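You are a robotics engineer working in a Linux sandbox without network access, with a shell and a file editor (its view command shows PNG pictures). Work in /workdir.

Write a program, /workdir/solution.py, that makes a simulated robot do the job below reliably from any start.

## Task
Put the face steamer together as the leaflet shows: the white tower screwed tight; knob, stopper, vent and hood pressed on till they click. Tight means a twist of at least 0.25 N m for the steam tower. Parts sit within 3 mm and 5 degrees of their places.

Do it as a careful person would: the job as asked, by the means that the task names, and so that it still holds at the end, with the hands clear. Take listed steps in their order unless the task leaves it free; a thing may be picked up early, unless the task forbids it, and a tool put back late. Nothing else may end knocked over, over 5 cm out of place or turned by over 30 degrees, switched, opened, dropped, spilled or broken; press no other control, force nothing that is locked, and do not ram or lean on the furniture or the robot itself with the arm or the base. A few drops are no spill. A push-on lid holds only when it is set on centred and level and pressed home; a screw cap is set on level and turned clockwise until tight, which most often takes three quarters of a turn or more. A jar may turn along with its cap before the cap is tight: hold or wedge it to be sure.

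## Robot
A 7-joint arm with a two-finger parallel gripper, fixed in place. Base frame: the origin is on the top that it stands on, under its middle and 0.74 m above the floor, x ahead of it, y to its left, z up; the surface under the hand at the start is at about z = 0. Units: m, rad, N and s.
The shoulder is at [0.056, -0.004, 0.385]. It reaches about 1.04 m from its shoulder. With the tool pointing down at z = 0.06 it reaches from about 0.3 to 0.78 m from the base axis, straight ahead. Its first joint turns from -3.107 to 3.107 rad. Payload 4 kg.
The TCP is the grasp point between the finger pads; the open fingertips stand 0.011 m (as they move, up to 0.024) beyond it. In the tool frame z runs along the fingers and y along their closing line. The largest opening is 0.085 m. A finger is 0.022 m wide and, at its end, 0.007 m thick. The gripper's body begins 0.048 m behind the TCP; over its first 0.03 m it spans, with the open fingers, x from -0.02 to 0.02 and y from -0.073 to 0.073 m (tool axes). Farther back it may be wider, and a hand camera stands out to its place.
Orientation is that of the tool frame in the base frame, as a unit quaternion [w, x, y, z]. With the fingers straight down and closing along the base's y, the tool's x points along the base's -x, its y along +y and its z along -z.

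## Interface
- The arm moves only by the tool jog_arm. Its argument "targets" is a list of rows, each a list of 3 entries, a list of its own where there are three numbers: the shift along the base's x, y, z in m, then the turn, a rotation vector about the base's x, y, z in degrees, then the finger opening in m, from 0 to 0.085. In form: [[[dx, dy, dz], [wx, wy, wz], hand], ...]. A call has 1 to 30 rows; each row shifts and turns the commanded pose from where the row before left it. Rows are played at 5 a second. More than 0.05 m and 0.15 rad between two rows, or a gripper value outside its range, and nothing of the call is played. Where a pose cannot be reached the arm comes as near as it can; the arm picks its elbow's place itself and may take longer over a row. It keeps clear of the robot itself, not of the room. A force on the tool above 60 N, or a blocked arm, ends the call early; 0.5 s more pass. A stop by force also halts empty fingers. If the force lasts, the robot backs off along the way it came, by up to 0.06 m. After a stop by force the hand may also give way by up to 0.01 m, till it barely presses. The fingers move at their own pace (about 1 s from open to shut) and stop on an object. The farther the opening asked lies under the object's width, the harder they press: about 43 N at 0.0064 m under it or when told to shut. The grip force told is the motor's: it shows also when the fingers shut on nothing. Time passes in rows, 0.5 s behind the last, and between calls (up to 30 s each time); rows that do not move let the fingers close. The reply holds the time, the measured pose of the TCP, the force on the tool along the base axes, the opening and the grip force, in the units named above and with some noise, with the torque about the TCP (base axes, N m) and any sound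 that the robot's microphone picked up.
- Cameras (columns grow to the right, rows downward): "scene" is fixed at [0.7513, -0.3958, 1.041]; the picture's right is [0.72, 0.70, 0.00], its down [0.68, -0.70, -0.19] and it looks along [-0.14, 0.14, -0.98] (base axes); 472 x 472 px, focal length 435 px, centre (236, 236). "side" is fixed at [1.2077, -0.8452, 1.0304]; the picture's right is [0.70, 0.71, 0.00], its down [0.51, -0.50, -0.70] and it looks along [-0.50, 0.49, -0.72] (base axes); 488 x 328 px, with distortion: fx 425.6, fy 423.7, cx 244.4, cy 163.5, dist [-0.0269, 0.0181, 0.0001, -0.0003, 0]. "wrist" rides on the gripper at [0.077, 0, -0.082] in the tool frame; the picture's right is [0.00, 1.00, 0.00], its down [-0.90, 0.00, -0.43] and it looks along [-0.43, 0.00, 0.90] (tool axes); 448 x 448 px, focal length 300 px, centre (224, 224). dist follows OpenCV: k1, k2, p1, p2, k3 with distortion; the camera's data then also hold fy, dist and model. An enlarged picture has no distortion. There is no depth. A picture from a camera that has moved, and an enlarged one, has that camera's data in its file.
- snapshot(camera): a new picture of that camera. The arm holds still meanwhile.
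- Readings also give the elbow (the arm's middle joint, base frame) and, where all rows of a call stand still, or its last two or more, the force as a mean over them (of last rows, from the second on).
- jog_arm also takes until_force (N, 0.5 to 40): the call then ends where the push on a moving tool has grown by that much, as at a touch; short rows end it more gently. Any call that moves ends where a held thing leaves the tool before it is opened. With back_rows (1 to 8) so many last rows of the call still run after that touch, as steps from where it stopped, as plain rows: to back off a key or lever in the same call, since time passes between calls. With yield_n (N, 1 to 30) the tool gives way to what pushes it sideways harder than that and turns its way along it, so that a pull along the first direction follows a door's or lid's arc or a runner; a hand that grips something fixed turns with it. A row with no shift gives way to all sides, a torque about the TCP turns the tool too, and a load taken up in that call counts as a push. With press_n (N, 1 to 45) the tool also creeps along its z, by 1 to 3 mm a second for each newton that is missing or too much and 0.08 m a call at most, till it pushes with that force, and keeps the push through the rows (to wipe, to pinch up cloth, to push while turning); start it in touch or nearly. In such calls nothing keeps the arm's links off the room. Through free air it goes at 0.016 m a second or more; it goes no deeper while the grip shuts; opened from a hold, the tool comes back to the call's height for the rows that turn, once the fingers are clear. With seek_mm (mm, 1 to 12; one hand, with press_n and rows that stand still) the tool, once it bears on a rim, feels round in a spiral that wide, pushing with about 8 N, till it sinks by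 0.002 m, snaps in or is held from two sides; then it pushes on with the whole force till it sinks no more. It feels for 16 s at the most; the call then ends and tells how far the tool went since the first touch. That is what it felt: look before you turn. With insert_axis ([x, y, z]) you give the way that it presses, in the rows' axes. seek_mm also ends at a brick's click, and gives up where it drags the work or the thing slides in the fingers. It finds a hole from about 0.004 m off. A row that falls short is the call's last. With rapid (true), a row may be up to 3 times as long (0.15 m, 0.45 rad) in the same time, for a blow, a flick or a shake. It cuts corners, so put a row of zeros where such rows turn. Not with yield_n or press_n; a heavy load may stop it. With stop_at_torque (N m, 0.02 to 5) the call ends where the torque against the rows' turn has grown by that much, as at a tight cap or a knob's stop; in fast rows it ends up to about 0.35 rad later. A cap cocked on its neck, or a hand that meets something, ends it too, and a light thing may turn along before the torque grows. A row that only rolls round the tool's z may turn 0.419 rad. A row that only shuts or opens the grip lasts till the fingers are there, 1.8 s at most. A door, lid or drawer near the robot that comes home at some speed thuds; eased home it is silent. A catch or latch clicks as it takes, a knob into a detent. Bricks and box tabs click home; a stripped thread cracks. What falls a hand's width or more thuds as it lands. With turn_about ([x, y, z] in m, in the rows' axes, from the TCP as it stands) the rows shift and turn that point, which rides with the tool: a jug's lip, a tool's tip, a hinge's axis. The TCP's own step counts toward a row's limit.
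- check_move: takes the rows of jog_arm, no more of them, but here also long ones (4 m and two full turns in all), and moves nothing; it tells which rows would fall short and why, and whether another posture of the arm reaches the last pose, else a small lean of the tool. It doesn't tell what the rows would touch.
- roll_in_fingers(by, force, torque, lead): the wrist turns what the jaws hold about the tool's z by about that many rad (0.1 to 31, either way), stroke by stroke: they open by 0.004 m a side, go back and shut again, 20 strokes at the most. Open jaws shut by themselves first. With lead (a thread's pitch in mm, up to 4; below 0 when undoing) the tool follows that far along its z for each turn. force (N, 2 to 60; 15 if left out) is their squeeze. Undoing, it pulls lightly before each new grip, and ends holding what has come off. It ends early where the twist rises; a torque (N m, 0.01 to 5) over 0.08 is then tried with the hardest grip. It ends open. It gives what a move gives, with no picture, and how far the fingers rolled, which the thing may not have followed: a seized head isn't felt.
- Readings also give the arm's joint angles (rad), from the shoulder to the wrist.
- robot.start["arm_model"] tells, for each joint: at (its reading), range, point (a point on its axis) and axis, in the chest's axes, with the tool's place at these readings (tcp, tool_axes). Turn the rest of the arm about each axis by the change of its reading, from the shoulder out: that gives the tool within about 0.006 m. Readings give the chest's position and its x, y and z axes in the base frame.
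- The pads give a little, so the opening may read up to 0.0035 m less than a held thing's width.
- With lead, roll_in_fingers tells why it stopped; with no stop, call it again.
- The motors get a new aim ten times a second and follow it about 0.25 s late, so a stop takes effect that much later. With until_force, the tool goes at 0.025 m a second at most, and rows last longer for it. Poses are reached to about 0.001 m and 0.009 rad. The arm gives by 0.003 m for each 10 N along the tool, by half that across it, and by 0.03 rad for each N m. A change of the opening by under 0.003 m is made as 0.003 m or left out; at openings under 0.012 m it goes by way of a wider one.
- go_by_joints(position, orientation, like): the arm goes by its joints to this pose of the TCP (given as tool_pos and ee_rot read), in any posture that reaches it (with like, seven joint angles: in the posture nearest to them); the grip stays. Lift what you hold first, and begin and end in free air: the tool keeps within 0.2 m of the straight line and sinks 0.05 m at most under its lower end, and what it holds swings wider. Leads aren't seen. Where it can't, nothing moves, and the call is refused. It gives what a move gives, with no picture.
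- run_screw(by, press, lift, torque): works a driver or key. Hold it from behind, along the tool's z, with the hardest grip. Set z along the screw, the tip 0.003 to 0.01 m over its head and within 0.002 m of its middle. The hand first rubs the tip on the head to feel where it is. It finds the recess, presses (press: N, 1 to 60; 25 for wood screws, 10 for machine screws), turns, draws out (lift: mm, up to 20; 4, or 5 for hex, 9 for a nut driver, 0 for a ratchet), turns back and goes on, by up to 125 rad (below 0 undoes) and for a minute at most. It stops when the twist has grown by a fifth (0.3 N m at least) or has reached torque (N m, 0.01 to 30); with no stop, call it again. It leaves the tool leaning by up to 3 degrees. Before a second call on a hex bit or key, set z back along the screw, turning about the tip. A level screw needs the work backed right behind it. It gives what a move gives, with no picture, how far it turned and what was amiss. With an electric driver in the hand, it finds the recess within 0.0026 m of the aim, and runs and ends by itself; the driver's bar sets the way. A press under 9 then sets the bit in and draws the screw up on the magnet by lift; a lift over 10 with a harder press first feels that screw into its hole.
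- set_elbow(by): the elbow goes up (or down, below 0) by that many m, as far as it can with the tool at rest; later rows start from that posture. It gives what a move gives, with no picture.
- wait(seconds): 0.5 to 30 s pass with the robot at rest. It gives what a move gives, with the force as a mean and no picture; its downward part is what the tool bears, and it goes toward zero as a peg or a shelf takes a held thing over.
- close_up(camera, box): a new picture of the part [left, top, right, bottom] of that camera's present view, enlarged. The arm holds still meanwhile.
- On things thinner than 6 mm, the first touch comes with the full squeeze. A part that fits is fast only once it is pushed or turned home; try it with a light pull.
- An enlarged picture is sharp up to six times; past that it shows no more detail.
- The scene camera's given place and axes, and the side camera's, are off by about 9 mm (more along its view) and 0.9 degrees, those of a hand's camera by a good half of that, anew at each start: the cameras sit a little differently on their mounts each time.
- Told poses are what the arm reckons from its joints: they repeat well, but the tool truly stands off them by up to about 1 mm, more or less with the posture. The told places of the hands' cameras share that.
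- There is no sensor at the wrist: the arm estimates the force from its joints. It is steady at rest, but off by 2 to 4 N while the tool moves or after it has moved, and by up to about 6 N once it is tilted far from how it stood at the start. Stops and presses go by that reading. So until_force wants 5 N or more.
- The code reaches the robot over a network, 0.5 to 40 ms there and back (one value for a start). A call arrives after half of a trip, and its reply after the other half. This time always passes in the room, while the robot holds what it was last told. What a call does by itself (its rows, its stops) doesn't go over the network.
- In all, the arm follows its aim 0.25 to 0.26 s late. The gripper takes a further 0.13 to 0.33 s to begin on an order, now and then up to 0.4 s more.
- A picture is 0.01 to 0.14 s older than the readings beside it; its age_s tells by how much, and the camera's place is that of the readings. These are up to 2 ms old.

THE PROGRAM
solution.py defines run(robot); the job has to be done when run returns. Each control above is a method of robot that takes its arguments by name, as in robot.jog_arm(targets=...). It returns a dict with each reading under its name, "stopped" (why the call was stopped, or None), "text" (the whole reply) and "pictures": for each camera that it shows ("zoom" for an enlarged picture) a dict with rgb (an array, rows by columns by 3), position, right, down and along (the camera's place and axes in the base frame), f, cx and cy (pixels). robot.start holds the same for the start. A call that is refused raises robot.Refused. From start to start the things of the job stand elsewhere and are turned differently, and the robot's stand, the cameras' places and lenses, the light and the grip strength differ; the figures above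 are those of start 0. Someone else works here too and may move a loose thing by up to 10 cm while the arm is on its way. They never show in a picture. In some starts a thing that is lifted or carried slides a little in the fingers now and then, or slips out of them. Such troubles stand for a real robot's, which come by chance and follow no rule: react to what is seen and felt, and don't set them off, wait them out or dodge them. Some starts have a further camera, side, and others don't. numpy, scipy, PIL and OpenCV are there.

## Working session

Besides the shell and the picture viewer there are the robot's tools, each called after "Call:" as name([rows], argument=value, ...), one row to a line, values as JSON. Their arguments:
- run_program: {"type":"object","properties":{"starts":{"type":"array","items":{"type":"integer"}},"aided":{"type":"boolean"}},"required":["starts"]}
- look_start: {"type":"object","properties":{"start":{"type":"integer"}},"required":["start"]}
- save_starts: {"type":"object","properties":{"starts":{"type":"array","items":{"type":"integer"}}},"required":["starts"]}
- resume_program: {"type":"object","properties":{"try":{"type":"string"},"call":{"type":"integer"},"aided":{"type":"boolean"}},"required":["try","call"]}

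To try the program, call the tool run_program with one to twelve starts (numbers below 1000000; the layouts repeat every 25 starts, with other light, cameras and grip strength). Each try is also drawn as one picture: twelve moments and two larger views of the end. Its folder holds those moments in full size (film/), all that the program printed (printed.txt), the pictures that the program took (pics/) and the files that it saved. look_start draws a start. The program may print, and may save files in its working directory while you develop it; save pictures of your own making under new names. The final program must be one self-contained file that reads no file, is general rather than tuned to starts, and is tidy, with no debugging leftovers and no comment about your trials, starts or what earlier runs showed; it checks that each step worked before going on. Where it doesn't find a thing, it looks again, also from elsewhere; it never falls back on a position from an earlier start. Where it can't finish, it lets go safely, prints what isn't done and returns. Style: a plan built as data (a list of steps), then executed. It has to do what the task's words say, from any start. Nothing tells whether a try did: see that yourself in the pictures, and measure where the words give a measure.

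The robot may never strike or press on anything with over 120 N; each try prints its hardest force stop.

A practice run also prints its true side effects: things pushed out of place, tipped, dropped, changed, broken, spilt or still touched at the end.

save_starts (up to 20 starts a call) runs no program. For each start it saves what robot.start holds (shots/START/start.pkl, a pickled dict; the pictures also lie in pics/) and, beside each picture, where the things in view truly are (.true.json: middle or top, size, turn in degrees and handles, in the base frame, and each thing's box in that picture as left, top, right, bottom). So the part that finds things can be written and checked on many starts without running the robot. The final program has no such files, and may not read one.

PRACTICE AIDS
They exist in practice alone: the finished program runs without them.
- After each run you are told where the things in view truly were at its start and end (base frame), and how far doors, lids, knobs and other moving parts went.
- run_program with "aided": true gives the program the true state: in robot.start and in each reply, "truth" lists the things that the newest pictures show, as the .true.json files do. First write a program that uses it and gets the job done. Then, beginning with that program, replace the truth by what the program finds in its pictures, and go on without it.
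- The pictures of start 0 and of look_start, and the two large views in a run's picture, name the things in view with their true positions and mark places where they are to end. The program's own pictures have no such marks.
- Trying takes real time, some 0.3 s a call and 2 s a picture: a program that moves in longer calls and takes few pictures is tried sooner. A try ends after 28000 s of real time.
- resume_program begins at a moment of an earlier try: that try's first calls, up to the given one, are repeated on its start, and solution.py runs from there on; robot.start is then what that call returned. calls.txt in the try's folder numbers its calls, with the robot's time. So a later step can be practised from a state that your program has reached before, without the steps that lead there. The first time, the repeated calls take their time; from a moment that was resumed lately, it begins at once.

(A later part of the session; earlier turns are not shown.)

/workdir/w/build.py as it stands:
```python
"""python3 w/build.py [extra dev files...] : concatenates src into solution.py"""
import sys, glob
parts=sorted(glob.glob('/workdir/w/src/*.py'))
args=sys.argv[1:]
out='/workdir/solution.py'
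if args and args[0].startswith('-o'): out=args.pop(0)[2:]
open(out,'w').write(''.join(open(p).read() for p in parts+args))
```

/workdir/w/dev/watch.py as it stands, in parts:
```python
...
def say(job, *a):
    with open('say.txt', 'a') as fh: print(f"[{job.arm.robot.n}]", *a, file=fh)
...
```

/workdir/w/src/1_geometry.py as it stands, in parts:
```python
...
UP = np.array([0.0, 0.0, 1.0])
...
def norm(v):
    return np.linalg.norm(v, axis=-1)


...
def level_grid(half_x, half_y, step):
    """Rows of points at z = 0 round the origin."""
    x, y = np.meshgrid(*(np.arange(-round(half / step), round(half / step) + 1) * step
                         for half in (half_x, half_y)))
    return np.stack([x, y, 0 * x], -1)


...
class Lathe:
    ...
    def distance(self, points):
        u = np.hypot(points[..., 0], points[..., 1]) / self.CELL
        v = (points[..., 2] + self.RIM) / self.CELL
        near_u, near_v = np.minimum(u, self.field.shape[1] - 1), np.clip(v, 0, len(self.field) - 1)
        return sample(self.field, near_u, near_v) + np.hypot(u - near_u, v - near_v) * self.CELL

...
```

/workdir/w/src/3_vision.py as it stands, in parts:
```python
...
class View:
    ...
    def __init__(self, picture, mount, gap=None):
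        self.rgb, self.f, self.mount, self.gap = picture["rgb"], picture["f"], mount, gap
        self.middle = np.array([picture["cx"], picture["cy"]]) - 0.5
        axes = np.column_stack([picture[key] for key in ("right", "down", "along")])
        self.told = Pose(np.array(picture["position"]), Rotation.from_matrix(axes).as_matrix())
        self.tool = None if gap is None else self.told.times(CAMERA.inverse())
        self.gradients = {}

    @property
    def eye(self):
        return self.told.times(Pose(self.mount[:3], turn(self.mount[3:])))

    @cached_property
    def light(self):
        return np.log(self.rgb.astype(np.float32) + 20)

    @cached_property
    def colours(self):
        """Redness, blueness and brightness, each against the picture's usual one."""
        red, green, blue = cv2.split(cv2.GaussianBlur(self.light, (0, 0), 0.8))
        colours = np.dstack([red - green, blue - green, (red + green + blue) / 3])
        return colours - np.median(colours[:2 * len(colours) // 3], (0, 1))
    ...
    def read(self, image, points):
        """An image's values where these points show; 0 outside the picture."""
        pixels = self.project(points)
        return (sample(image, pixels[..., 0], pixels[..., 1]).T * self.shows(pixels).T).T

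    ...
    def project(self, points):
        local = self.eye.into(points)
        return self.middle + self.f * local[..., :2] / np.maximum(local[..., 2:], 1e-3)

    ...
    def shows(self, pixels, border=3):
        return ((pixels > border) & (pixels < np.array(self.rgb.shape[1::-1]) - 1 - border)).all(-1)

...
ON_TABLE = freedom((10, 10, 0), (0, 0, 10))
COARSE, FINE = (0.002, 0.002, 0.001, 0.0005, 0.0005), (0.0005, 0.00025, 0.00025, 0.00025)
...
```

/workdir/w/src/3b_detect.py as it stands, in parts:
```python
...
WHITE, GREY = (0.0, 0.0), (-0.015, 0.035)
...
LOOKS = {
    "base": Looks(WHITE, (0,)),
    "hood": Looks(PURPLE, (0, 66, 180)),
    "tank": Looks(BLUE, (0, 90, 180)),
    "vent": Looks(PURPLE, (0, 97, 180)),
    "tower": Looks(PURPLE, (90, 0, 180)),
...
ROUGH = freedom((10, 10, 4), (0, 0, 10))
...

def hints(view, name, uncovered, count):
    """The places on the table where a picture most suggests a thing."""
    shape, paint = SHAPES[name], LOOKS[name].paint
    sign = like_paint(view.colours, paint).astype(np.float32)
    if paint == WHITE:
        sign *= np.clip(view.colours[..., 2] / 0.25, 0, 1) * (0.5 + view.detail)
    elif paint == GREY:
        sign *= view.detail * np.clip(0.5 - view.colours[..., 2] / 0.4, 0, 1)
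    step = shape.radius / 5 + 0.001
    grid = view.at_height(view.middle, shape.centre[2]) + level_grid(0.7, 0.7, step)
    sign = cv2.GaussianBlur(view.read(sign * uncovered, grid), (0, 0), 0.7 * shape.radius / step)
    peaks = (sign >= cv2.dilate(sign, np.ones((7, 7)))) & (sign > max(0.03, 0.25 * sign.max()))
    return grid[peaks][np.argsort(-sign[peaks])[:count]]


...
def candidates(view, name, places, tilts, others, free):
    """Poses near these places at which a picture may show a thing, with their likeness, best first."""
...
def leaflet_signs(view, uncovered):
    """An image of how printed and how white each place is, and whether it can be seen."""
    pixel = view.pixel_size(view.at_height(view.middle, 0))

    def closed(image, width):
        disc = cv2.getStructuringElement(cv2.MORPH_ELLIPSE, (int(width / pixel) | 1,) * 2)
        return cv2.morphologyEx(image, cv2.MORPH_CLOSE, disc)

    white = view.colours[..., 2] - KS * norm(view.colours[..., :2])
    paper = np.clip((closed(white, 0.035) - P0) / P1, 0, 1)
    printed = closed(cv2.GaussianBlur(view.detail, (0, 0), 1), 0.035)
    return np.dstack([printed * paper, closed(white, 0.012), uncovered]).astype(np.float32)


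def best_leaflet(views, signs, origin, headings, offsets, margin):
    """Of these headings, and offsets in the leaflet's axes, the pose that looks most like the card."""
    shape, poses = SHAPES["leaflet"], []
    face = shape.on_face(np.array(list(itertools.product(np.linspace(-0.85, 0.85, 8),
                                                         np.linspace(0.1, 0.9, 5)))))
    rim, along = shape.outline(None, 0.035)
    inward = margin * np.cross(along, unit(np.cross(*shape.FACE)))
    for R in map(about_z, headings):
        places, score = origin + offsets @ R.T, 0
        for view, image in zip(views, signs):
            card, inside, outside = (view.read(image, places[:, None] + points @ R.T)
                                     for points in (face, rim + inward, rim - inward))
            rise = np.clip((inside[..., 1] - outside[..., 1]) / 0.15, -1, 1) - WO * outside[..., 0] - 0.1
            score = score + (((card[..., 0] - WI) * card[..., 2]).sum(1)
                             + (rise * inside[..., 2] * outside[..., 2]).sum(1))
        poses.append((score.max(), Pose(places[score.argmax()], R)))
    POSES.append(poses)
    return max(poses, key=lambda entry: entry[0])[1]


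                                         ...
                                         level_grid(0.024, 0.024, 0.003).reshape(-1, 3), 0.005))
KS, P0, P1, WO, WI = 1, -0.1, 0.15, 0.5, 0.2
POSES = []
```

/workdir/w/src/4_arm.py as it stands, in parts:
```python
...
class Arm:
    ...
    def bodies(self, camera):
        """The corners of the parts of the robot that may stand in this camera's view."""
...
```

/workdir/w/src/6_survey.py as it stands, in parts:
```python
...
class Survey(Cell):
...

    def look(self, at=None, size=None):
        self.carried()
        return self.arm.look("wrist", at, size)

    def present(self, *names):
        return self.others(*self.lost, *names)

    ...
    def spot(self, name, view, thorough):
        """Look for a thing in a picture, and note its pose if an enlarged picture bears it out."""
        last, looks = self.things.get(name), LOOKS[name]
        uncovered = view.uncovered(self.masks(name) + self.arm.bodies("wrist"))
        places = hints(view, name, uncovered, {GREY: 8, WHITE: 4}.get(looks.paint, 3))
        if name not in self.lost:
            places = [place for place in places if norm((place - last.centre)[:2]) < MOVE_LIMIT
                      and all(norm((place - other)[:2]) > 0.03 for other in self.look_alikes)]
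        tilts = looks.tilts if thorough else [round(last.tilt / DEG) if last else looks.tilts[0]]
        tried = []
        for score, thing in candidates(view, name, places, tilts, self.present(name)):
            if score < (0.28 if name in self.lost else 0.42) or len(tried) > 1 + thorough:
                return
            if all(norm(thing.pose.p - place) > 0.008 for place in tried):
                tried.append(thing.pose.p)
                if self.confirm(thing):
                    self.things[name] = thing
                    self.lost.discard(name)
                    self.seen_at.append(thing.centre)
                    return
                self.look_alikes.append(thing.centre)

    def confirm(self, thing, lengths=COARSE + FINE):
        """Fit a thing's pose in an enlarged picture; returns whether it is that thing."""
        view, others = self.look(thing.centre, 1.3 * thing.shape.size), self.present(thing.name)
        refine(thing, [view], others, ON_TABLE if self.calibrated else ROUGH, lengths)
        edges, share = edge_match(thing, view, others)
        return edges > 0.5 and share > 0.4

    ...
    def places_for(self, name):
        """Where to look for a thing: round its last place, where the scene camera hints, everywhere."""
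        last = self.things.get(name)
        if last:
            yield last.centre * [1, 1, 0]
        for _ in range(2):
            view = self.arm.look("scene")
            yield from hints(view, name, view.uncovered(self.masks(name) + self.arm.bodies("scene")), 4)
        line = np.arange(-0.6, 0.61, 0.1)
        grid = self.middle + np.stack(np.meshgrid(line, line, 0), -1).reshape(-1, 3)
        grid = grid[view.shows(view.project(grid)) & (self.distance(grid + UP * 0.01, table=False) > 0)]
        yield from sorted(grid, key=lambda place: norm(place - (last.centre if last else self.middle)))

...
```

```bash
cd /workdir; python3 - <<'E'
p='w/src/3b_detect.py'; s=open(p).read()
s=s.replace("KS, P0, P1, WO, WI = 1, -0.1, 0.15, 0.5, 0.2\nPOSES = []\n","").replace("    POSES.append(poses)\n","")
s=s.replace("KS * ","").replace("(closed(white, 0.035) - P0) / P1","(closed(white, 0.035) + 0.1) / 0.15").replace("WO *","0.5 *").replace("- WI)","- 0.2)")
s=s.replace("def hints(view, name, uncovered, count):","def hints(view, name, uncovered, middle, count):")
s=s.replace('''    peaks = (sign >= cv2.dilate''','''    sign *= np.exp(-(norm(grid - middle) / 0.56) ** 6)
    peaks = (sign >= cv2.dilate''')
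s=s.replace('"""The places on the table where a picture most suggests a thing."""','"""The places round the middle of the work where a picture most suggests a thing."""')
open(p,'w').write(s)
p='w/src/6_survey.py'; s=open(p).read()
s=s.replace("hints(view, name, uncovered, {","hints(view, name, uncovered, self.middle, {")
s=s.replace('''self.arm.bodies("scene")), 4)''','''self.arm.bodies("scene")), self.middle, 4)''')
s=s.replace("candidates(view, name, places, tilts, self.present(name)):","candidates(view, name, places, tilts, self.present(name), self.free):")
s=s.replace("ON_TABLE if self.calibrated else ROUGH, lengths)","self.free, COARSE + FINE)").replace("def confirm(self, thing, lengths=COARSE + FINE):","def confirm(self, thing):")
s=s.replace("return edges > 0.5 and share > 0.4","return edges > (0.6 if LOOKS[thing.name].paint == GREY else 0.5) and share > 0.4")
s=s.replace('''    def look(self, at''','''    @property
    def free(self):
        """How a fit may move a thing; till the camera is calibrated, its height is unsure too."""
        return ON_TABLE if self.calibrated else ROUGH

    def look(self, at''')
s=s.replace('''        line = np.arange(-0.6, 0.61, 0.1)
        grid = self.middle + np.stack(np.meshgrid(line, line, 0), -1).reshape(-1, 3)
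        grid = grid[view.shows(view.project(grid)) & (self.distance(grid + UP * 0.01, table=False) > 0)]
''','''        grid = self.middle + level_grid(0.5, 0.5, 0.1).reshape(-1, 3)
        grid = grid[(norm(grid - self.middle) < 0.55) & (self.distance(grid + UP * 0.01, table=False) > 0)]
''')
open(p,'w').write(s)
E
python3 w/build.py w/dev/common.py w/dev/watch.py && python3 -c "import solution"
```

```text
(no output)
```

Call:
run_program(starts=[0,8], aided=true)

```text
start 0: the program ran to its end; ended at 705 s after 530 calls; force stops 0; side effects: none; picture: runs/030_start0/film.png
truly, at the start (base frame, m): steamer base middle [0.459, -0.248, 0.036], turned -93.0 degrees; scale filter middle [0.521, -0.061, 0.029], turned -86.0 degrees; teal boiler seal middle [0.357, -0.085, 0.004], turned 75.0 degrees; aroma cup middle [0.128, -0.27, 0.015], turned -83.0 degrees; lemon scent wick middle [0.354, 0.02, 0.018], turned -33.0 degrees; blue water tank middle [0.337, -0.189, 0.046], turned 38.0 degrees; timer knob middle [0.737, -0.232, 0.008], turned 176.0 degrees; steam tower middle [0.412, -0.426, 0.027], turned -6.0 degrees; purple steam vent middle [0.844, -0.302, 0.018], turned -68.0 degrees; steam hood middle [0.641, -0.093, 0.033], turned -24.0 degrees; tank stopper middle [0.647, -0.296, 0.01], turned -42.0 degrees
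truly, at the end (base frame, m): steamer base middle [0.461, -0.249, 0.036], turned -93.0 degrees; scale filter middle [0.471, -0.208, 0.057], turned -117.0 degrees; teal boiler seal middle [0.472, -0.208, 0.056], turned 72.0 degrees; aroma cup middle [0.47, -0.208, 0.127], turned -39.0 degrees; lemon scent wick middle [0.47, -0.208, 0.134], turned -64.0 degrees; blue water tank middle [0.47, -0.3, 0.074], turned 24.0 degrees; timer knob middle [0.423, -0.255, 0.062], turned 159.0 degrees; steam tower middle [0.471, -0.208, 0.097], turned 173.0 degrees; purple steam vent middle [0.471, -0.208, 0.139], turned -83.0 degrees; steam hood middle [0.471, -0.208, 0.16], turned -39.0 degrees; tank stopper middle [0.47, -0.3, 0.121], turned -55.0 degrees; steamer leaflet middle [0.645, 0.112, 0.133], turned 0.0 degrees
knob: in place
filter: in place
seal: in place
tower: in place
cup: in place
wick: the fingers did not close on it as they should
wick: it does not go onto its seat
wick: in place
tank: in place
stopper: in place
vent: in place
hood: in place

start 8: the program ran to its end; ended at 817 s after 635 calls; force stops 0; side effects: none; picture: runs/030_start8/film.png
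truly, at the start (base frame, m): steamer base middle [0.532, 0.111, 0.036], turned -135.0 degrees; scale filter middle [0.756, 0.123, 0.029], turned 51.0 degrees; teal boiler seal middle [0.594, 0.431, 0.004], turned 135.0 degrees; aroma cup middle [0.589, 0.309, 0.015], turned 42.0 degrees; lemon scent wick middle [0.675, 0.121, 0.018], turned -15.0 degrees; blue water tank middle [0.345, -0.03, 0.046], turned -35.0 degrees; timer knob middle [0.297, 0.067, 0.008], turned 9.0 degrees; steam tower middle [0.667, 0.229, 0.027], turned -103.0 degrees; purple steam vent middle [0.582, -0.001, 0.018], turned -63.0 degrees; steam hood middle [0.401, 0.267, 0.033], turned 41.0 degrees; tank stopper middle [0.322, -0.176, 0.01], turned 154.0 degrees; steamer leaflet middle [0.576, -0.251, 0.133], turned -131.0 degrees
truly, at the end (base frame, m): steamer base middle [0.535, 0.112, 0.036], turned -135.0 degrees; scale filter middle [0.57, 0.136, 0.058], turned 50.0 degrees; teal boiler seal middle [0.57, 0.136, 0.056], turned 107.0 degrees; aroma cup middle [0.57, 0.136, 0.127], turned 29.0 degrees; lemon scent wick middle [0.57, 0.137, 0.134], turned -11.0 degrees; blue water tank middle [0.508, 0.069, 0.074], turned -20.0 degrees; timer knob middle [0.503, 0.133, 0.062], turned 8.0 degrees; steam tower middle [0.57, 0.136, 0.097], turned -172.0 degrees; purple steam vent middle [0.57, 0.136, 0.139], turned -34.0 degrees; steam hood middle [0.57, 0.136, 0.16], turned 9.0 degrees; tank stopper middle [0.508, 0.069, 0.121], turned -158.0 degrees; steamer leaflet middle [0.576, -0.251, 0.133], turned -131.0 degrees
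knob: in place
filter: in place
seal: it stands 16 mm too high
seal: it stands 2 mm too high
seal: it stands 12 mm too high
seal: in place
tower: in place
cup: in place
wick: it does not go onto its seat
wick: it has slid too far in the fingers
wick: it is no longer where it was
wick: in place
tank: in place
stopper: in place
vent: in place
hood: in place
```

```bash
cd /workdir; cat > w/say.sh <<'E'
#!/bin/bash
# usage: say.sh run start... : job log after the survey
r=$1; shift
for s in "$@"; do echo "== $s"; sed -n '/surveyed/,$p' runs/${r}_start$s/say.txt | sed 's/np.float64//g' | cut -c1-${W:-170}; cat runs/${r}_start$s/printed.txt | grep -v "in place"; done
E
chmod +x w/say.sh; w/say.sh 030 0 8
```

```text
== 0
[54] surveyed 70.8 cpu 25 [('base', 'err[1 0] tilt0/0'), ('leaflet', 'err[-4 -2] tilt0/0'), ('hood', 'err[3 2 0] tilt0/0'), ('tank', 'err[1 1 0] tilt0/0'), ('seal', 'err[
[54] PICK knob cost 0.70 lean 0 tool 0 [ 0.737 -0.231  0.027] [ 0.   0.  26.6] 0.0436
[59] sight knob [0.81 1.  ] err[1 1 0] tilt0/0 gap 0.0436 0.0
[61] sight knob [0.73 1.  ] err[1 1 0] tilt0/0 gap 0.0436 0.0
[64] sight knob [0.58 0.74] err[1 0 0] tilt0/0 gap 0.0252 41.9
[69] hold knob ((0.6257795080888859), (0.8132780082987552)) slid [-1.2  0.3  3.1] [-0.   0.8 -0. ] err[-1  0 -1] tilt1/0 foot 103.6 [0.105, 0.121] 0.0256 41.2
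[71] seat [0.74 0.25] err[0 0] tilt0/0
[76] hold knob ((0.6420610727699781), (0.8174273858921162)) slid [0. 0. 0.] [-0.  0. -0.] err[-1  1 -1] tilt0/1 foot 60.0 [0.061, 0.078] 0.0256 41.3
[82] seat [0.63 0.39] err[0 1] tilt0/0
[83] on seat knob [0.7  0.94] z 54.4 tilt 0.8 true [0.055, 0.071] 0
[94] seat [0.79 0.38] err[0 1] tilt0/0
[95] on seat knob [0.71 1.  ] z 52.6 tilt 1.1 true [0.054, 0.07] 0
[95] DONE knob 124.5 cpu 29
[95] PICK filter cost 0.00 lean 0 tool 0 [ 0.522 -0.059  0.069] [ 0.   0.  69.1] 0.03
[99] sight filter [0.68 1.  ] err[1 1 0] tilt0/0 gap 0.03 0.0
[101] sight filter [0.72 0.97] err[1 1 0] tilt0/0 gap 0.03 0.1
[105] sight filter [0.68 0.72] err[1 0 0] tilt0/0 gap 0.012 29.1
[109] hold filter ((0.7581698673632875), (0.7159763313609467)) slid [-1.2 -0.4  1.8] [ 0. -0.  0.] err[-1  1 -2] tilt1/1 foot 103.9 [0.105, 0.164] 0.012 28.9
[111] seat [0.75 0.33] err[0 1] tilt0/0
[117] hold filter ((0.7203313334824095), (0.5892857142857143)) slid [-0.2  0.4 -0.2] [-0.  -0.1 -0. ] err[ 0  1 -2] tilt0/1 foot 63.4 [0.065, 0.123] 0.012 28.5
[122] track fails cup [0.34 0.65] err[0 1 0] tilt0/0
[123] seat [0.78 0.58] err[0 1] tilt0/0
[124] on seat filter [0.74 0.72] z 63.3 tilt 0.5 true [0.065, 0.123] 1
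[133] seat [0.71 0.51] err[0 1] tilt0/0
[134] on seat filter [0.74 0.45] z 27.9 tilt 1.2 true [0.028, 0.086] 1
[134] DONE filter 165.9 cpu 32
[134] PICK seal cost 0.80 lean 0 tool 0 [ 0.363 -0.062  0.028] [ 0.  22.8 27.5] 0.0259
[138] sight seal [0.76 0.85] err[0 1 0] tilt0/0 gap 0.026 0.0
[140] sight seal [0.76 0.76] err[0 1 0] tilt0/0 gap 0.026 0.1
[143] sight seal [0.8  0.68] err[0 1 0] tilt0/1 gap 0.0084 42.4
[147] hold seal ((0.6391841668245507), (0.6795454545454546)) slid [ 0.  0. -0.] [ 0.  0. -0.] err[0 1 0] tilt0/1 foot 106.5 [0.107, 0.115] 0.0084 42.5
[149] seat [0.67 0.45] err[0 1] tilt0/0
[153] hold seal ((0.6971015926998584), (0.6386363636363637)) slid [ 0. -0.  0.] [-0.  0. -0.] err[0 2 0] tilt0/1 foot 70.0 [0.07, 0.079] 0.0084 42.8
[159] seat [0.66 0.67] err[0 1] tilt0/0
[160] on seat seal [0.77 1.  ] z 69.1 tilt 0.3 true [0.07, 0.079] 0
[171] seat [0.68 0.64] err[1 0] tilt0/0
[172] on seat seal [0.75 0.55] z 50.7 tilt 0.2 true [0.052, 0.06] 0
[172] DONE seal 209.9 cpu 37
[173] PICK tower cost 0.78 lean 72 tool 18 [ 0.42  -0.427  0.036] [-9.5  0.  44.7] 0.0716
[176] confirm cup True [0.73 0.56] err[2 0 0] tilt0/0
[178] sight tower [0.61 1.  ] err[1 1 0] tilt90/91 gap 0.0724 0.0
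[180] sight tower [0.5 1. ] err[1 0 0] tilt90/91 gap 0.0724 0.0
[183] sight tower [0.55 1.  ] err[1 0 0] tilt90/91 gap 0.0528 41.9
[190] hold tower ((0.698924771738948), (1.0)) slid [-1.2 -0.6  1.2] [ 0.  -0.6 -0. ] err[ 1 -1  0] tilt1/1 foot 104.7 [0.104, 0.179] 0.0528 41.8
[194] put down [ 0.298 -0.335  0.087]
[194] PICK tower cost 0.00 lean 0 tool 0 [ 0.308 -0.34   0.052] [ 0.  0. 52.] 0.0716
[199] sight tower [0.7 1. ] err[1 1 0] tilt0/0 gap 0.0716 0.1
[201] sight tower [0.62 0.95] err[1 1 0] tilt0/0 gap 0.0716 0.0
[204] sight tower [0.66 0.88] err[1 0 0] tilt0/0 gap 0.0524 41.9
[208] hold tower ((0.6281196889551633), (0.8872727272727273)) slid [-0.  0. -0.] [ 0. -0. -0.] err[1 1 0] tilt0/0 foot 107.2 [0.107, 0.181] 0.0524 41.9
[210] seat [0.78 0.29] err[1 1] tilt0/0
[215] hold tower ((0.6436018271471248), (0.8909090909090909)) slid [-0.3 -0.4  0.6] [0.  0.3 0. ] err[ 1  1 -1] tilt0/0 foot 65.4 [0.066, 0.14] 0.0524 41.5
[222] seat [0.69 0.83] err[0 1] tilt0/0
[223] on seat tower [0.75 1.  ] z 64.0 tilt 1.2 true [0.066, 0.14] 0
[230] twist 24 False [0.28, 0.33, 0.23] 114.0
[234] seat [0.67 0.78] err[0 1] tilt0/0
[240] twist 24 False [-0.49, 0.22, 0.25] 114.8
[244] seat [0.67 0.75] err[1 1] tilt0/0
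[251] twist 24 False [-0.08, 0.2, 0.07] 113.2
[255] seat [0.56 0.74] err[0 1] tilt0/0
[262] twist 24 False [0.09, 0.5, 0.1] 113.1
[266] seat [0.59 0.78] err[0 1] tilt0/0
[274] twist 24 False [-0.21, -0.08, 0.03] 113.6
[278] seat [0.59 0.78] err[0 1] tilt0/0
[289] twist 24 True [1.03, 0.02, 0.61] 113.8
[294] seat [0.66 0.7 ] err[0 0] tilt0/0
[295] on seat tower [0.75 0.98] z 58.9 tilt 0.1 true [0.06, 0.134] 0
[295] DONE tower 399.7 cpu 46
[295] PICK cup cost 0.36 lean 0 tool 0 [ 0.13  -0.27   0.046] [ 0.   0.  45.8] 0.058
[300] sight cup [0.67 1.  ] err[0 0 0] tilt0/0 gap 0.0584 0.0
[302] sight cup [0.67 1.  ] err[0 0 0] tilt0/0 gap 0.0584 0.0
[307] sight cup [0.63 0.9 ] err[1 0 0] tilt0/0 gap 0.0396 41.2
[312] hold cup ((0.5992785443778322), (0.9003690036900369)) slid [-0. -0. -0.] [0. 0. 0.] err[0 0 0] tilt1/0 foot 148.9 [0.149, 0.18] 0.0396 42.1
[314] seat [0.69 0.66] err[0 0] tilt0/0
[318] hold cup ((0.6950936091062867), (0.44964028776978415)) slid [-1.1 -0.3  9.6] [-0.   6.9  0. ] err[ -2   2 -10] tilt7/0 foot 102.1 [0.112, 0.142] 0.0396 41.3
[322] seat [0.67 0.71] err[0 0] tilt0/0
[323] on seat cup [0.7 0.9] z 111.4 tilt 0.1 true [0.112, 0.142] 0
[323] DONE cup 433.4 cpu 50
[323] PICK wick cost 0.31 lean 0 tool 0 [0.355 0.021 0.051] [ 0.   0.  51.2] 0.043
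[327] sight wick [0.83 1.  ] err[0 1 0] tilt0/0 gap 0.0432 0.1
[329] sight wick [0.84 1.  ] err[1 1 0] tilt0/0 gap 0.0432 0.1
[333] BACK OFF the fingers did not close on it as they should
[334] visit [0.35 0.02 0.  ] True ['wick']
[337] confirm wick True [0.83 1.  ] err[0 1 0] tilt0/0
[337] PICK wick cost 0.31 lean 0 tool 0 [0.354 0.021 0.051] [ 0.   0.  51.2] 0.043
[341] sight wick [0.82 1.  ] err[0 0 0] tilt0/0 gap 0.0428 0.2
[343] sight wick [0.81 1.  ] err[0 1 0] tilt0/0 gap 0.0428 0.1
[347] sight wick [0.56 0.61] err[1 3 0] tilt0/0 gap 0.0212 3.6
[352] hold wick ((0.5772245877940493), (0.6011560693641619)) slid [-1.1 -0.1  1. ] [0.  0.1 0. ] err[ 1  2 -1] tilt0/0 foot 155.2 [0.156, 0.192] 0.0212 3.9
[354] seat [0.7  0.65] err[0 0] tilt0/0
[357] hold wick ((0.5506448813991508), (0.5411764705882353)) slid [  0.9  -0.1 -10. ] [  0.  -16.6  -0. ] err[7 0 8] tilt16/0 foot 124.9 [0.116, 0.152] 0.0212 4.1
[357] BACK OFF it does not go onto its seat
[361] hold wick ((0.6730966555922548), (0.6127167630057804)) slid [-0.7  0.2  9.2] [-0.  16.2  0. ] err[2 1 0] tilt16/16 foot 148.0 [0.143, 0.188] 0.0212 3.4
[365] put down [ 0.265 -0.333  0.088]
[365] PICK wick cost 0.30 lean 0 tool 0 [ 0.267 -0.332  0.051] [ 0.   0.  51.2] 0.043
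[369] sight wick [0.89 1.  ] err[0 0 0] tilt0/0 gap 0.0428 0.1
[371] sight wick [0.88 1.  ] err[0 0 0] tilt0/0 gap 0.0428 0.0
[374] sight wick [0.62 0.62] err[3 1 0] tilt0/0 gap 0.0212 4.1
[379] hold wick ((0.49633802476379824), (0.6127167630057804)) slid [ 0.  0. -0.] [-0.  0. -0.] err[1 2 0] tilt0/0 foot 157.2 [0.157, 0.193] 0.0208 3.6
[381] seat [0.75 0.65] err[0 0] tilt0/0
[385] hold wick ((0.519889213074277), (0.35260115606936415)) slid [0. 0. 0.] [ 0. -0.  0.] err[2 2 0] tilt0/0 foot 115.8 [0.116, 0.152] 0.0208 3.3
[389] seat [0.68 0.73] err[0 0] tilt0/0
[390] on seat wick [0.68 0.72] z 116.7 tilt 3.7 true [0.116, 0.152] 0
[390] DONE wick 524.7 cpu 65
[390] PICK tank cost 0.00 lean 0 tool 0 [ 0.338 -0.19   0.069] [ 0.   0.  68.6] 0.0684
[394] sight tank [0.68 1.  ] err[1 0 0] tilt0/0 gap 0.0688 0.0
[396] sight tank [0.65 1.  ] err[1 1 0] tilt0/0 gap 0.0688 0.1
[399] sight tank [0.64 0.94] err[1 0 0] tilt0/0 gap 0.0496 42.1
[403] hold tank ((0.6835440012885604), (0.9431818181818182)) slid [-0.7  0.1 -0.1] [-0.  -0.8 -0. ] err[1 0 0] tilt1/0 foot 167.0 [0.167, 0.259] 0.0496 41.4
[405] seat [0.82 0.13] err[0 1] tilt0/0
[409] hold tank ((0.6983148983121567), (0.7771428571428571)) slid [ 0.3 -0.   0. ] [-0.  -0.1 -0. ] err[1 0 0] tilt0/0 foot 28.0 [0.028, 0.12] 0.0496 41.6
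[413] seat [0.75 0.65] err[0 0] tilt0/0
[414] on seat tank [0.68 0.84] z 26.9 tilt 0.4 true [0.028, 0.12] 0
[414] DONE tank 556.5 cpu 68
[414] PICK stopper cost 0.00 lean 0 tool 0 [ 0.649 -0.297  0.034] [ 0.   0.  33.7] 0.048
[418] sight stopper [0.72 1.  ] err[1 1 0] tilt0/0 gap 0.0484 0.0
[420] sight stopper [0.74 1.  ] err[1 0 0] tilt0/0 gap 0.0484 0.1
[423] sight stopper [0.63 0.72] err[1 1 0] tilt0/0 gap 0.0284 39.8
[427] hold stopper ((0.6077914408590536), (0.7061611374407583)) slid [-1.4  0.5  2.1] [ 0.  -0.3 -0. ] err[ 0  2 -2] tilt0/0 foot 166.2 [0.168, 0.188] 0.0284 40.1
[429] seat [0.67 0.41] err[0 0] tilt0/0
[434] hold stopper ((0.7659990100174289), (0.7677725118483413)) slid [ 0.5  0.4 -0.9] [-0.   0.3  0. ] err[ 0  1 -1] tilt1/1 foot 111.0 [0.112, 0.132] 0.0296 43.1
[440] seat [0.72 0.53] err[0 0] tilt0/0
[441] on seat stopper [0.68 0.83] z 111.3 tilt 0.6 true [0.112, 0.132] 0
[450] seat [0.71 0.55] err[0 0] tilt0/0
[451] on seat stopper [0.67 0.94] z 109.9 tilt 0.3 true [0.111, 0.131] 0
[451] DONE stopper 600.3 cpu 74
[451] PICK vent cost 0.64 lean 30 tool 30 [ 0.84  -0.3    0.033] [-5.3  0.  33.3] 0.0686
[456] sight vent [0.6 1. ] err[1 0 0] tilt0/0 gap 0.0684 0.1
[458] sight vent [0.63 1.  ] err[1 0 0] tilt0/0 gap 0.0684 0.1
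[461] sight vent [0.6  0.88] err[0 0 0] tilt0/0 gap 0.0504 40.6
[466] hold vent ((0.6389439826719288), (0.8670520231213873)) slid [-0.  0. -0.] [ 0.  0. -0.] err[1 1 0] tilt0/0 foot 167.4 [0.167, 0.202] 0.0504 41.4
[468] seat [0.8  0.23] err[0 0] tilt0/0
[471] hold vent ((0.599892982496662), (0.8713450292397661)) slid [-0.  0.  0.] [ 0. -0. -0.] err[1 1 0] tilt0/0 foot 123.3 [0.123, 0.158] 0.0504 41.7
[477] seat [0.67 0.59] err[0 0] tilt0/0
[478] on seat vent [0.63 0.86] z 122.7 tilt 1.1 true [0.123, 0.158] 0
[488] seat [0.65 0.61] err[0 0] tilt0/0
[489] on seat vent [0.65 0.92] z 121.8 tilt 0.4 true [0.122, 0.157] 0
[489] DONE vent 649.7 cpu 80
[489] PICK hood cost 0.00 lean 0 tool 0 [ 0.629 -0.142  0.079] [  0.  -51.3  79. ] 0.022
[493] sight hood [0.65 0.86] err[1 1 0] tilt0/0 gap 0.022 0.1
[495] sight hood [0.71 0.57] err[1 1 0] tilt0/0 gap 0.022 0.1
[498] sight hood [0.69 0.48] err[0 1 0] tilt0/0 gap 0.0032 38.6
[502] hold hood ((0.5994593373220226), (0.47645429362880887)) slid [ 0. -0.  0.] [-0. -0. -0.] err[1 0 0] tilt0/0 foot 171.9 [0.171, 0.238] 0.0032 38.5
[504] seat [0.74 0.67] err[0 0] tilt0/0
[507] hold hood ((0.5371470067269316), (0.3601108033240997)) slid [0. 0. 0.] [0. 0. 0.] err[1 0 0] tilt0/0 foot 128.3 [0.128, 0.195] 0.0032 38.1
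[513] seat [0.59 0.88] err[0 0] tilt0/0
[514] on seat hood [0.54 0.74] z 125.5 tilt 2.5 true [0.128, 0.194] 0
[528] seat [0.57 0.9 ] err[0 0] tilt0/0
[529] on seat hood [0.55 0.73] z 124.2 tilt 2.2 true [0.127, 0.193] 0
[529] DONE hood 702.9 cpu 86
[529] BACK OFF None
wick: the fingers did not close on it as they should
wick: it does not go onto its seat
== 8
[68] surveyed 85.3 cpu 24 [('base', 'err[ 0 -1] tilt0/0'), ('leaflet', 'err[  4 -10] tilt0/0'), ('hood', 'err[ 0 -1  0] tilt0/0'), ('knob', 'err[-1 -2  0] tilt0/0'), ('cu
[68] PICK knob cost 0.75 lean 5 tool 5 [0.297 0.065 0.028] [ 1.2  0.  27.5] 0.0436
[71] confirm tank True [0.76 0.72] err[-1 -1  0] tilt0/0
[73] sight knob [0.8 1. ] err[0 0 0] tilt0/0 gap 0.0431 0.2
[75] sight knob [0.72 1.  ] err[0 0 0] tilt0/0 gap 0.0431 0.0
[80] sight knob [0.64 0.74] err[0 0 0] tilt0/0 gap 0.0255 55.0
[84] hold knob ((0.7505311979924307), (0.7396694214876033)) slid [0.3 0.2 0.8] [ 0.   1.5 -0. ] err[ 0 -1 -1] tilt2/0 foot 106.2 [0.107, 0.123] 0.0255 55.1
[86] seat [0.75 0.35] err[ 0 -1] tilt0/0
[90] hold knob ((0.6809343096031537), (0.743801652892562)) slid [ 0. -0.  0.] [ 0. -0. -0.] err[-1  0 -1] tilt0/2 foot 55.0 [0.055, 0.072] 0.0255 55.0
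[96] seat [0.78 0.39] err[0 0] tilt0/0
[97] on seat knob [0.8  0.93] z 55.3 tilt 1.1 true [0.055, 0.071] 0
[107] seat [0.79 0.4 ] err[ 0 -1] tilt0/0
[108] on seat knob [0.78 1.  ] z 53.6 tilt 1.4 true [0.054, 0.07] 0
[108] DONE knob 133.5 cpu 28
[108] PICK filter cost 0.00 lean 0 tool 0 [0.756 0.123 0.069] [ 0.   0.  69.1] 0.03
[112] sight filter [0.8 1. ] err[0 0 0] tilt0/0 gap 0.0299 0.0
[114] sight filter [0.81 0.96] err[0 0 0] tilt0/0 gap 0.0299 0.1
[118] sight filter [0.79 0.71] err[0 0 0] tilt0/0 gap 0.0121 37.5
[122] hold filter ((0.8126151461522926), (0.7058823529411765)) slid [-0.9  0.   0.2] [ 0.  -0.6 -0. ] err[-1  0  0] tilt1/0 foot 106.1 [0.106, 0.164] 0.0121 37.3
[124] seat [0.77 0.34] err[0 0] tilt0/0
[128] hold filter ((0.7492408977659614), (0.5764705882352941)) slid [ 0. -0.  0.] [-0. -0. -0.] err[-1  0 -1] tilt0/0 foot 64.3 [0.064, 0.123] 0.0121 37.2
[134] seat [0.77 0.57] err[0 0] tilt0/0
[135] on seat filter [0.79 0.71] z 64.1 tilt 0.4 true [0.064, 0.123] 0
[148] seat [0.72 0.51] err[0 0] tilt0/0
[149] on seat filter [0.57 0.55] z 37.7 tilt 3.6 true [0.028, 0.087] 2
[149] DONE filter 176.9 cpu 31
[149] PICK seal cost 0.80 lean 0 tool 0 [0.578 0.447 0.028] [ 0.  22.8 27.5] 0.0259
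[153] sight seal [0.79 0.84] err[0 0 0] tilt0/0 gap 0.026 0.0
[155] sight seal [0.8  0.78] err[0 0 0] tilt0/0 gap 0.026 0.3
[158] sight seal [0.79 0.66] err[-1 -1 -1] tilt0/0 gap 0.0084 56.6
[163] hold seal ((0.63666487490066), (0.6545454545454545)) slid [0. 0. 0.] [ 0. -0. -0.] err[-1 -1 -1] tilt0/0 foot 106.4 [0.107, 0.115] 0.0084 56.7
[165] seat [0.71 0.42] err[0 0] tilt0/0
[170] hold seal ((0.7400170053095899), (0.6605922551252847)) slid [ 0.2 -0.  -1.1] [-0.  -0.2  0. ] err[0 0 0] tilt0/1 foot 70.4 [0.07, 0.079] 0.0084 56.6
[176] seat [0.63 0.76] err[0 0] tilt0/0
[177] on seat seal [0.73 1.  ] z 69.9 tilt 0.6 true [0.07, 0.079] 1
[188] BACK OFF it stands 16 mm too high
[193] seat [0.63 0.74] err[0 0] tilt0/0
[194] on seat seal [0.57 0.87] z 66.1 tilt 4.8 true [0.058, 0.082] 13
[207] BACK OFF it stands 2 mm too high
[212] seat [0.65 0.73] err[0 0] tilt0/0
[213] on seat seal [0.51 0.57] z 53.5 tilt 2.1 true [0.058, 0.083] 14
[226] BACK OFF it stands 12 mm too high
[231] seat [0.66 0.75] err[ 0 -1] tilt0/0
[232] on seat seal [0.61 0.89] z 63.9 tilt 3.5 true [0.058, 0.077] 9
[241] seat [0.71 0.73] err[0 0] tilt0/0
[242] on seat seal [0.81 0.59] z 51.8 tilt 0.0 true [0.052, 0.06] 0
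[242] DONE seal 286.5 cpu 39
[243] PICK tower cost 1.53 lean 60 tool 30 [0.665 0.217 0.035] [-8.7  0.  47.5] 0.0716
[248] sight tower [0.64 1.  ] err[-1 -1  0] tilt90/91 gap 0.0715 0.1
[250] sight tower [0.55 1.  ] err[-1 -1  0] tilt90/91 gap 0.0715 0.0
[254] sight tower [0.57 1.  ] err[ 0 -1  0] tilt90/91 gap 0.0528 55.2
[263] hold tower ((0.6890682207465845), (0.9930795847750865)) slid [-2.3  0.1  0.7] [-0.  -1.6  0. ] err[ 0  0 -2] tilt2/1 foot 103.2 [0.104, 0.179] 0.0528 55.6
[267] put down [0.572 0.4   0.089]
[267] PICK tower cost 0.00 lean 0 tool 0 [0.579 0.406 0.052] [ 0.  0. 52.] 0.0716
[271] sight tower [0.72 1.  ] err[-1  0  0] tilt0/0 gap 0.0715 0.0
[273] sight tower [0.72 0.9 ] err[-1  0  0] tilt0/0 gap 0.0715 0.0
[276] sight tower [0.71 0.83] err[0 0 0] tilt0/0 gap 0.0528 55.3
[281] hold tower ((0.6954112839897683), (0.8494623655913979)) slid [ 0.   0.3 -0.2] [-0.   0.1  0. ] err[0 0 0] tilt0/0 foot 107.0 [0.107, 0.181] 0.0528 55.3
[283] seat [0.81 0.24] err[ 0 -1] tilt0/0
[287] hold tower ((0.6494641316246658), (0.8315412186379928)) slid [-0. -0.  0.] [ 0. -0. -0.] err[-1  0  0] tilt0/0 foot 66.1 [0.066, 0.14] 0.0528 55.4
[293] seat [0.71 0.81] err[-1 -1] tilt0/0
[294] on seat tower [0.72 1.  ] z 64.5 tilt 1.0 true [0.066, 0.14] 0
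[300] twist 24 False [-0.16, 0.26, 0.1] 113.9
[304] seat [0.67 0.75] err[-1  0] tilt0/0
[310] twist 24 False [0.03, 0.29, 0.2] 113.2
[314] seat [0.64 0.77] err[-1  0] tilt0/0
[321] twist 24 False [-0.02, 0.22, 0.06] 113.4
[325] seat [0.64 0.79] err[-1 -1] tilt0/0
[332] twist 24 False [0.24, 0.52, 0.03] 113.7
[336] seat [0.62 0.78] err[-1  0] tilt0/0
[343] twist 24 False [0.03, -0.03, 0.04] 113.3
[347] seat [0.58 0.77] err[0 0] tilt0/0
[363] twist 24 True [0.0, 0.09, 0.97] 111.3
[369] seat [0.71 0.84] err[0 0] tilt0/0
[370] on seat tower [0.72 0.99] z 59.3 tilt 0.1 true [0.06, 0.134] 0
[370] DONE tower 486.1 cpu 47
[370] PICK cup cost 0.30 lean 0 tool 0 [0.588 0.308 0.046] [ 0.   0.  45.8] 0.058
[374] sight cup [0.77 1.  ] err[-1  0  0] tilt0/0 gap 0.0581 0.0
[376] sight cup [0.72 1.  ] err[-1  0  0] tilt0/0 gap 0.0581 0.1
[379] sight cup [0.69 0.88] err[0 0 0] tilt0/0 gap 0.0387 49.3
[383] hold cup ((0.5254849405560226), (0.8754578754578755)) slid [ 0.  0. -0.] [ 0. -0. -0.] err[-1  0  1] tilt0/0 foot 149.6 [0.149, 0.179] 0.0387 49.2
[385] seat [0.75 0.59] err[0 0] tilt0/0
[389] hold cup ((0.6120236608226122), (0.7472527472527473)) slid [-0.  0.  0.] [-0.  0.  0.] err[-1  0  0] tilt0/0 foot 112.2 [0.112, 0.142] 0.0387 49.2
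[393] seat [0.69 0.82] err[0 0] tilt0/0
[394] on seat cup [0.68 0.9 ] z 111.5 tilt 0.1 true [0.112, 0.142] 0
[394] DONE cup 513.9 cpu 51
[394] PICK wick cost 0.30 lean 0 tool 0 [0.675 0.12  0.051] [ 0.   0.  51.2] 0.043
[398] sight wick [0.9 1. ] err[0 0 0] tilt0/0 gap 0.0429 0.2
[400] sight wick [0.86 1.  ] err[0 0 0] tilt0/0 gap 0.0429 0.2
[404] sight wick [0.6  0.61] err[ 1 -2  0] tilt0/0 gap 0.0209 4.2
[407] track fails stopper [0.09 0.31] err[-3 -1  0] tilt0/0
[408] hold wick ((0.5417065353616233), (0.6069364161849711)) slid [-0.  -0.   0.7] [-0.  -0.6 -0. ] err[ 1 -2  0] tilt1/0 foot 156.2 [0.156, 0.192] 0.0209 4.4
[410] seat [0.77 0.66] err[0 0] tilt0/0
[414] hold wick ((0.5736820637800243), (0.631578947368421)) slid [  6.   -0.1 -12.8] [ 0.  -9.1  0. ] err[ 9  1 12] tilt9/0 foot 128.0 [0.116, 0.152] 0.0209 4.2
[414] BACK OFF it does not go onto its seat
[418] hold wick ((0.642948476158274), (0.6011560693641619)) slid [-6.9  0.  12.4] [-0.   8.7 -0. ] err[ 1 -2 -1] tilt9/9 foot 143.7 [0.141, 0.182] 0.0209 5.0
[422] put down [0.63  0.331 0.088]
[422] PICK wick cost 0.30 lean 0 tool 0 [0.632 0.33  0.051] [ 0.   0.  51.2] 0.043
[426] sight wick [0.88 1.  ] err[0 0 0] tilt0/0 gap 0.0436 0.0
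[428] sight wick [0.86 1.  ] err[ 0 -1  0] tilt0/0 gap 0.0436 0.1
[431] sight wick [0.59 0.63] err[ 1 -2  0] tilt0/0 gap 0.0209 5.5
[434] track fails stopper [0.28 0.74] err[-3 -1  0] tilt0/0
[435] confirm stopper False [0.25 0.92] err[315 129   0] tilt0/0
[436] hold wick ((0.534442915353097), (0.630057803468208)) slid [ 0.8 -0.1 -1.3] [ 0.  -1.2 -0. ] err[ 1 -2  1] tilt1/0 foot 158.4 [0.157, 0.193] 0.0209 4.5
[436] BACK OFF it has slid too far in the fingers
[440] hold wick ((0.5271508406015898), (0.630057803468208)) slid [ 0. -0.  0.] [ 0. -0.  0.] err[ 1 -2  2] tilt0/1 foot 156.9 [0.155, 0.192] 0.0209 4.2
[444] put down [0.654 0.064 0.088]
[444] PICK wick cost 0.30 lean 0 tool 0 [0.657 0.063 0.051] [ 0.   0.  51.2] 0.043
[447] confirm stopper False [0.17 1.  ] err[318 123   0] tilt0/0
[448] confirm stopper False [0.23 0.58] err[211   1   0] tilt0/0
[450] sight wick [0.02 1.  ] err[-53 -28   0] tilt0/0 gap 0.0431 0.0
[450] BACK OFF it is no longer where it was
[451] visit [0.65 0.06 0.  ] True ['stopper', 'wick']
[454] confirm wick True [0.88 1.  ] err[ 0 -1  0] tilt0/0
[455] confirm stopper False [0.29 1.  ] err[296  85   0] tilt0/0
[455] PICK wick cost 0.30 lean 0 tool 0 [0.711 0.096 0.051] [ 0.   0.  51.2] 0.043
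[458] confirm stopper False [0.23 1.  ] err[303 107   0] tilt0/0
[460] sight wick [0.89 1.  ] err[ 0 -1  0] tilt0/0 gap 0.0431 0.1
[462] sight wick [0.88 1.  ] err[0 0 0] tilt0/0 gap 0.0431 0.1
[466] sight wick [0.61 0.58] err[ 0 -1  0] tilt0/0 gap 0.0211 4.2
[470] confirm stopper False [0.28 0.93] err[315 130   0] tilt0/0
[471] confirm stopper False [0.23 0.45] err[29 30  0] tilt0/0
[472] hold wick ((0.47244586009563944), (0.5722543352601156)) slid [ 0. -0.  0.] [-0.  0.  0.] err[ 0 -1  1] tilt0/0 foot 157.6 [0.157, 0.193] 0.0211 3.7
[474] seat [0.77 0.67] err[0 0] tilt0/0
[477] hold wick ((0.6126052752141693), (0.3583815028901734)) slid [ 0. -0.  0.] [-0.  0.  0.] err[ 0 -1  0] tilt0/0 foot 115.9 [0.116, 0.152] 0.0211 4.1
[481] seat [0.75 0.84] err[0 0] tilt0/0
[482] on seat wick [0.73 0.71] z 115.5 tilt 0.6 true [0.116, 0.152] 0
[482] DONE wick 628.0 cpu 71
[482] PICK tank cost 0.05 lean 0 tool 0 [ 0.344 -0.031  0.069] [ 0.   0.  68.6] 0.0684
[485] confirm stopper True [0.76 1.  ] err[-1 -1  0] tilt0/0
[487] sight tank [0.75 1.  ] err[ 0 -1  0] tilt0/0 gap 0.0689 0.1
[489] sight tank [0.7  0.98] err[ 0 -1  0] tilt0/0 gap 0.0689 0.0
[492] sight tank [0.67 0.88] err[0 0 0] tilt0/0 gap 0.0499 54.7
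[496] hold tank ((0.6984763506870566), (0.8876404494382022)) slid [-0.8  0.  -0.2] [ 0. -1.  0.] err[0 0 1] tilt1/0 foot 167.5 [0.167, 0.259] 0.0499 54.9
[498] seat [0.82 0.13] err[1 0] tilt0/0
[501] hold tank ((0.657614254457622), (0.7247191011235955)) slid [ 0.4 -0.2 -0.3] [-0.  -0.2  0. ] err[1 0 1] tilt0/1 foot 29.0 [0.028, 0.121] 0.0499 55.5
[505] seat [0.72 0.44] err[1 0] tilt0/0
[506] on seat tank [0.72 0.85] z 28.3 tilt 0.3 true [0.028, 0.12] 0
[506] DONE tank 660.3 cpu 74
[506] PICK stopper cost 0.00 lean 0 tool 0 [ 0.321 -0.177  0.034] [ 0.   0.  33.7] 0.048
[510] sight stopper [0.72 1.  ] err[0 0 0] tilt0/0 gap 0.0488 0.0
[512] sight stopper [0.78 1.  ] err[0 0 0] tilt0/0 gap 0.0488 0.0
[515] sight stopper [0.67 0.75] err[0 1 0] tilt0/0 gap 0.0288 34.7
[520] hold stopper ((0.5661744635469774), (0.7476635514018691)) slid [ 0.6  0.5 -0.7] [-0.   1.2  0. ] err[0 1 1] tilt1/0 foot 168.1 [0.167, 0.188] 0.0288 35.2
[522] seat [0.72 0.38] err[1 0] tilt0/0
[526] hold stopper ((0.7776631863921468), (0.7594339622641509)) slid [-1.4  0.5  1.5] [ 0.  -1.3  0. ] err[-1 -1 -1] tilt1/1 foot 111.5 [0.112, 0.133] 0.0299 56.6
[532] seat [0.75 0.43] err[0 0] tilt0/0
[533] on seat stopper [0.78 0.82] z 111.7 tilt 0.1 true [0.112, 0.132] 0
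[544] seat [0.78 0.43] err[0 0] tilt0/0
[545] on seat stopper [0.78 0.83] z 110.5 tilt 0.2 true [0.111, 0.131] 0
[545] DONE stopper 706.0 cpu 80
[545] PICK vent cost 0.01 lean 0 tool 0 [ 0.581 -0.002  0.031] [ 0.   0.  30.5] 0.0686
[549] sight vent [0.69 1.  ] err[-1  0  0] tilt0/0 gap 0.0684 0.1
[551] sight vent [0.62 1.  ] err[-1  0  0] tilt0/0 gap 0.0684 0.0
[555] sight vent [0.65 0.9 ] err[0 0 0] tilt0/0 gap 0.0508 55.2
[559] hold vent ((0.6293631272181079), (0.8796992481203008)) slid [-0.1  0.2 -0.4] [-0.   3.7 -0. ] err[-1  0  0] tilt4/0 foot 166.7 [0.166, 0.202] 0.0508 55.3
[561] seat [0.73 0.44] err[0 0] tilt0/0
[569] hold vent ((0.6051611831866398), (0.846441947565543)) slid [ 0. -0.  0.] [-0.  0. -0.] err[-1 -1  0] tilt0/4 foot 124.5 [0.122, 0.162] 0.0508 55.2
[575] seat [0.67 0.75] err[0 0] tilt0/0
[576] on seat vent [0.64 0.85] z 125.0 tilt 0.2 true [0.123, 0.158] 0
[587] seat [0.67 0.77] err[0 0] tilt0/0
[588] on seat vent [0.65 0.9 ] z 123.1 tilt 0.2 true [0.122, 0.157] 0
[588] DONE vent 756.8 cpu 87
[588] PICK hood cost 0.00 lean 0 tool 0 [0.365 0.304 0.079] [ 0.  51.3 79. ] 0.022
[592] sight hood [0.8  0.83] err[ 0 -1  0] tilt0/0 gap 0.022 0.0
[594] sight hood [0.78 0.66] err[ 0 -1  0] tilt0/0 gap 0.022 0.1
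[598] sight hood [0.76 0.62] err[-1 -1  0] tilt0/0 gap 0.0035 52.6
[602] hold hood ((0.7066928314646452), (0.6176470588235294)) slid [-0.  0.  0.] [ 0.  0. -0.] err[0 0 0] tilt1/1 foot 170.0 [0.169, 0.237] 0.0035 52.5
[604] seat [0.81 0.48] err[0 0] tilt0/0
[612] hold hood ((0.7188233740688384), (0.5053475935828877)) slid [-0. -0. -0.] [ 0. -0.  0.] err[-1  0  0] tilt0/1 foot 128.4 [0.128, 0.195] 0.0035 52.7
[618] seat [0.66 0.89] err[0 0] tilt0/0
[619] on seat hood [0.59 0.74] z 125.2 tilt 2.1 true [0.128, 0.194] 0
[633] seat [0.71 0.9 ] err[-1  0] tilt0/0
[634] on seat hood [0.61 0.73] z 124.2 tilt 2.0 true [0.127, 0.193] 0
[634] DONE hood 814.5 cpu 94
[634] BACK OFF None
seal: it stands 16 mm too high
seal: it stands 2 mm too high
seal: it stands 12 mm too high
wick: it does not go onto its seat
wick: it has slid too far in the fingers
wick: it is no longer where it was
```

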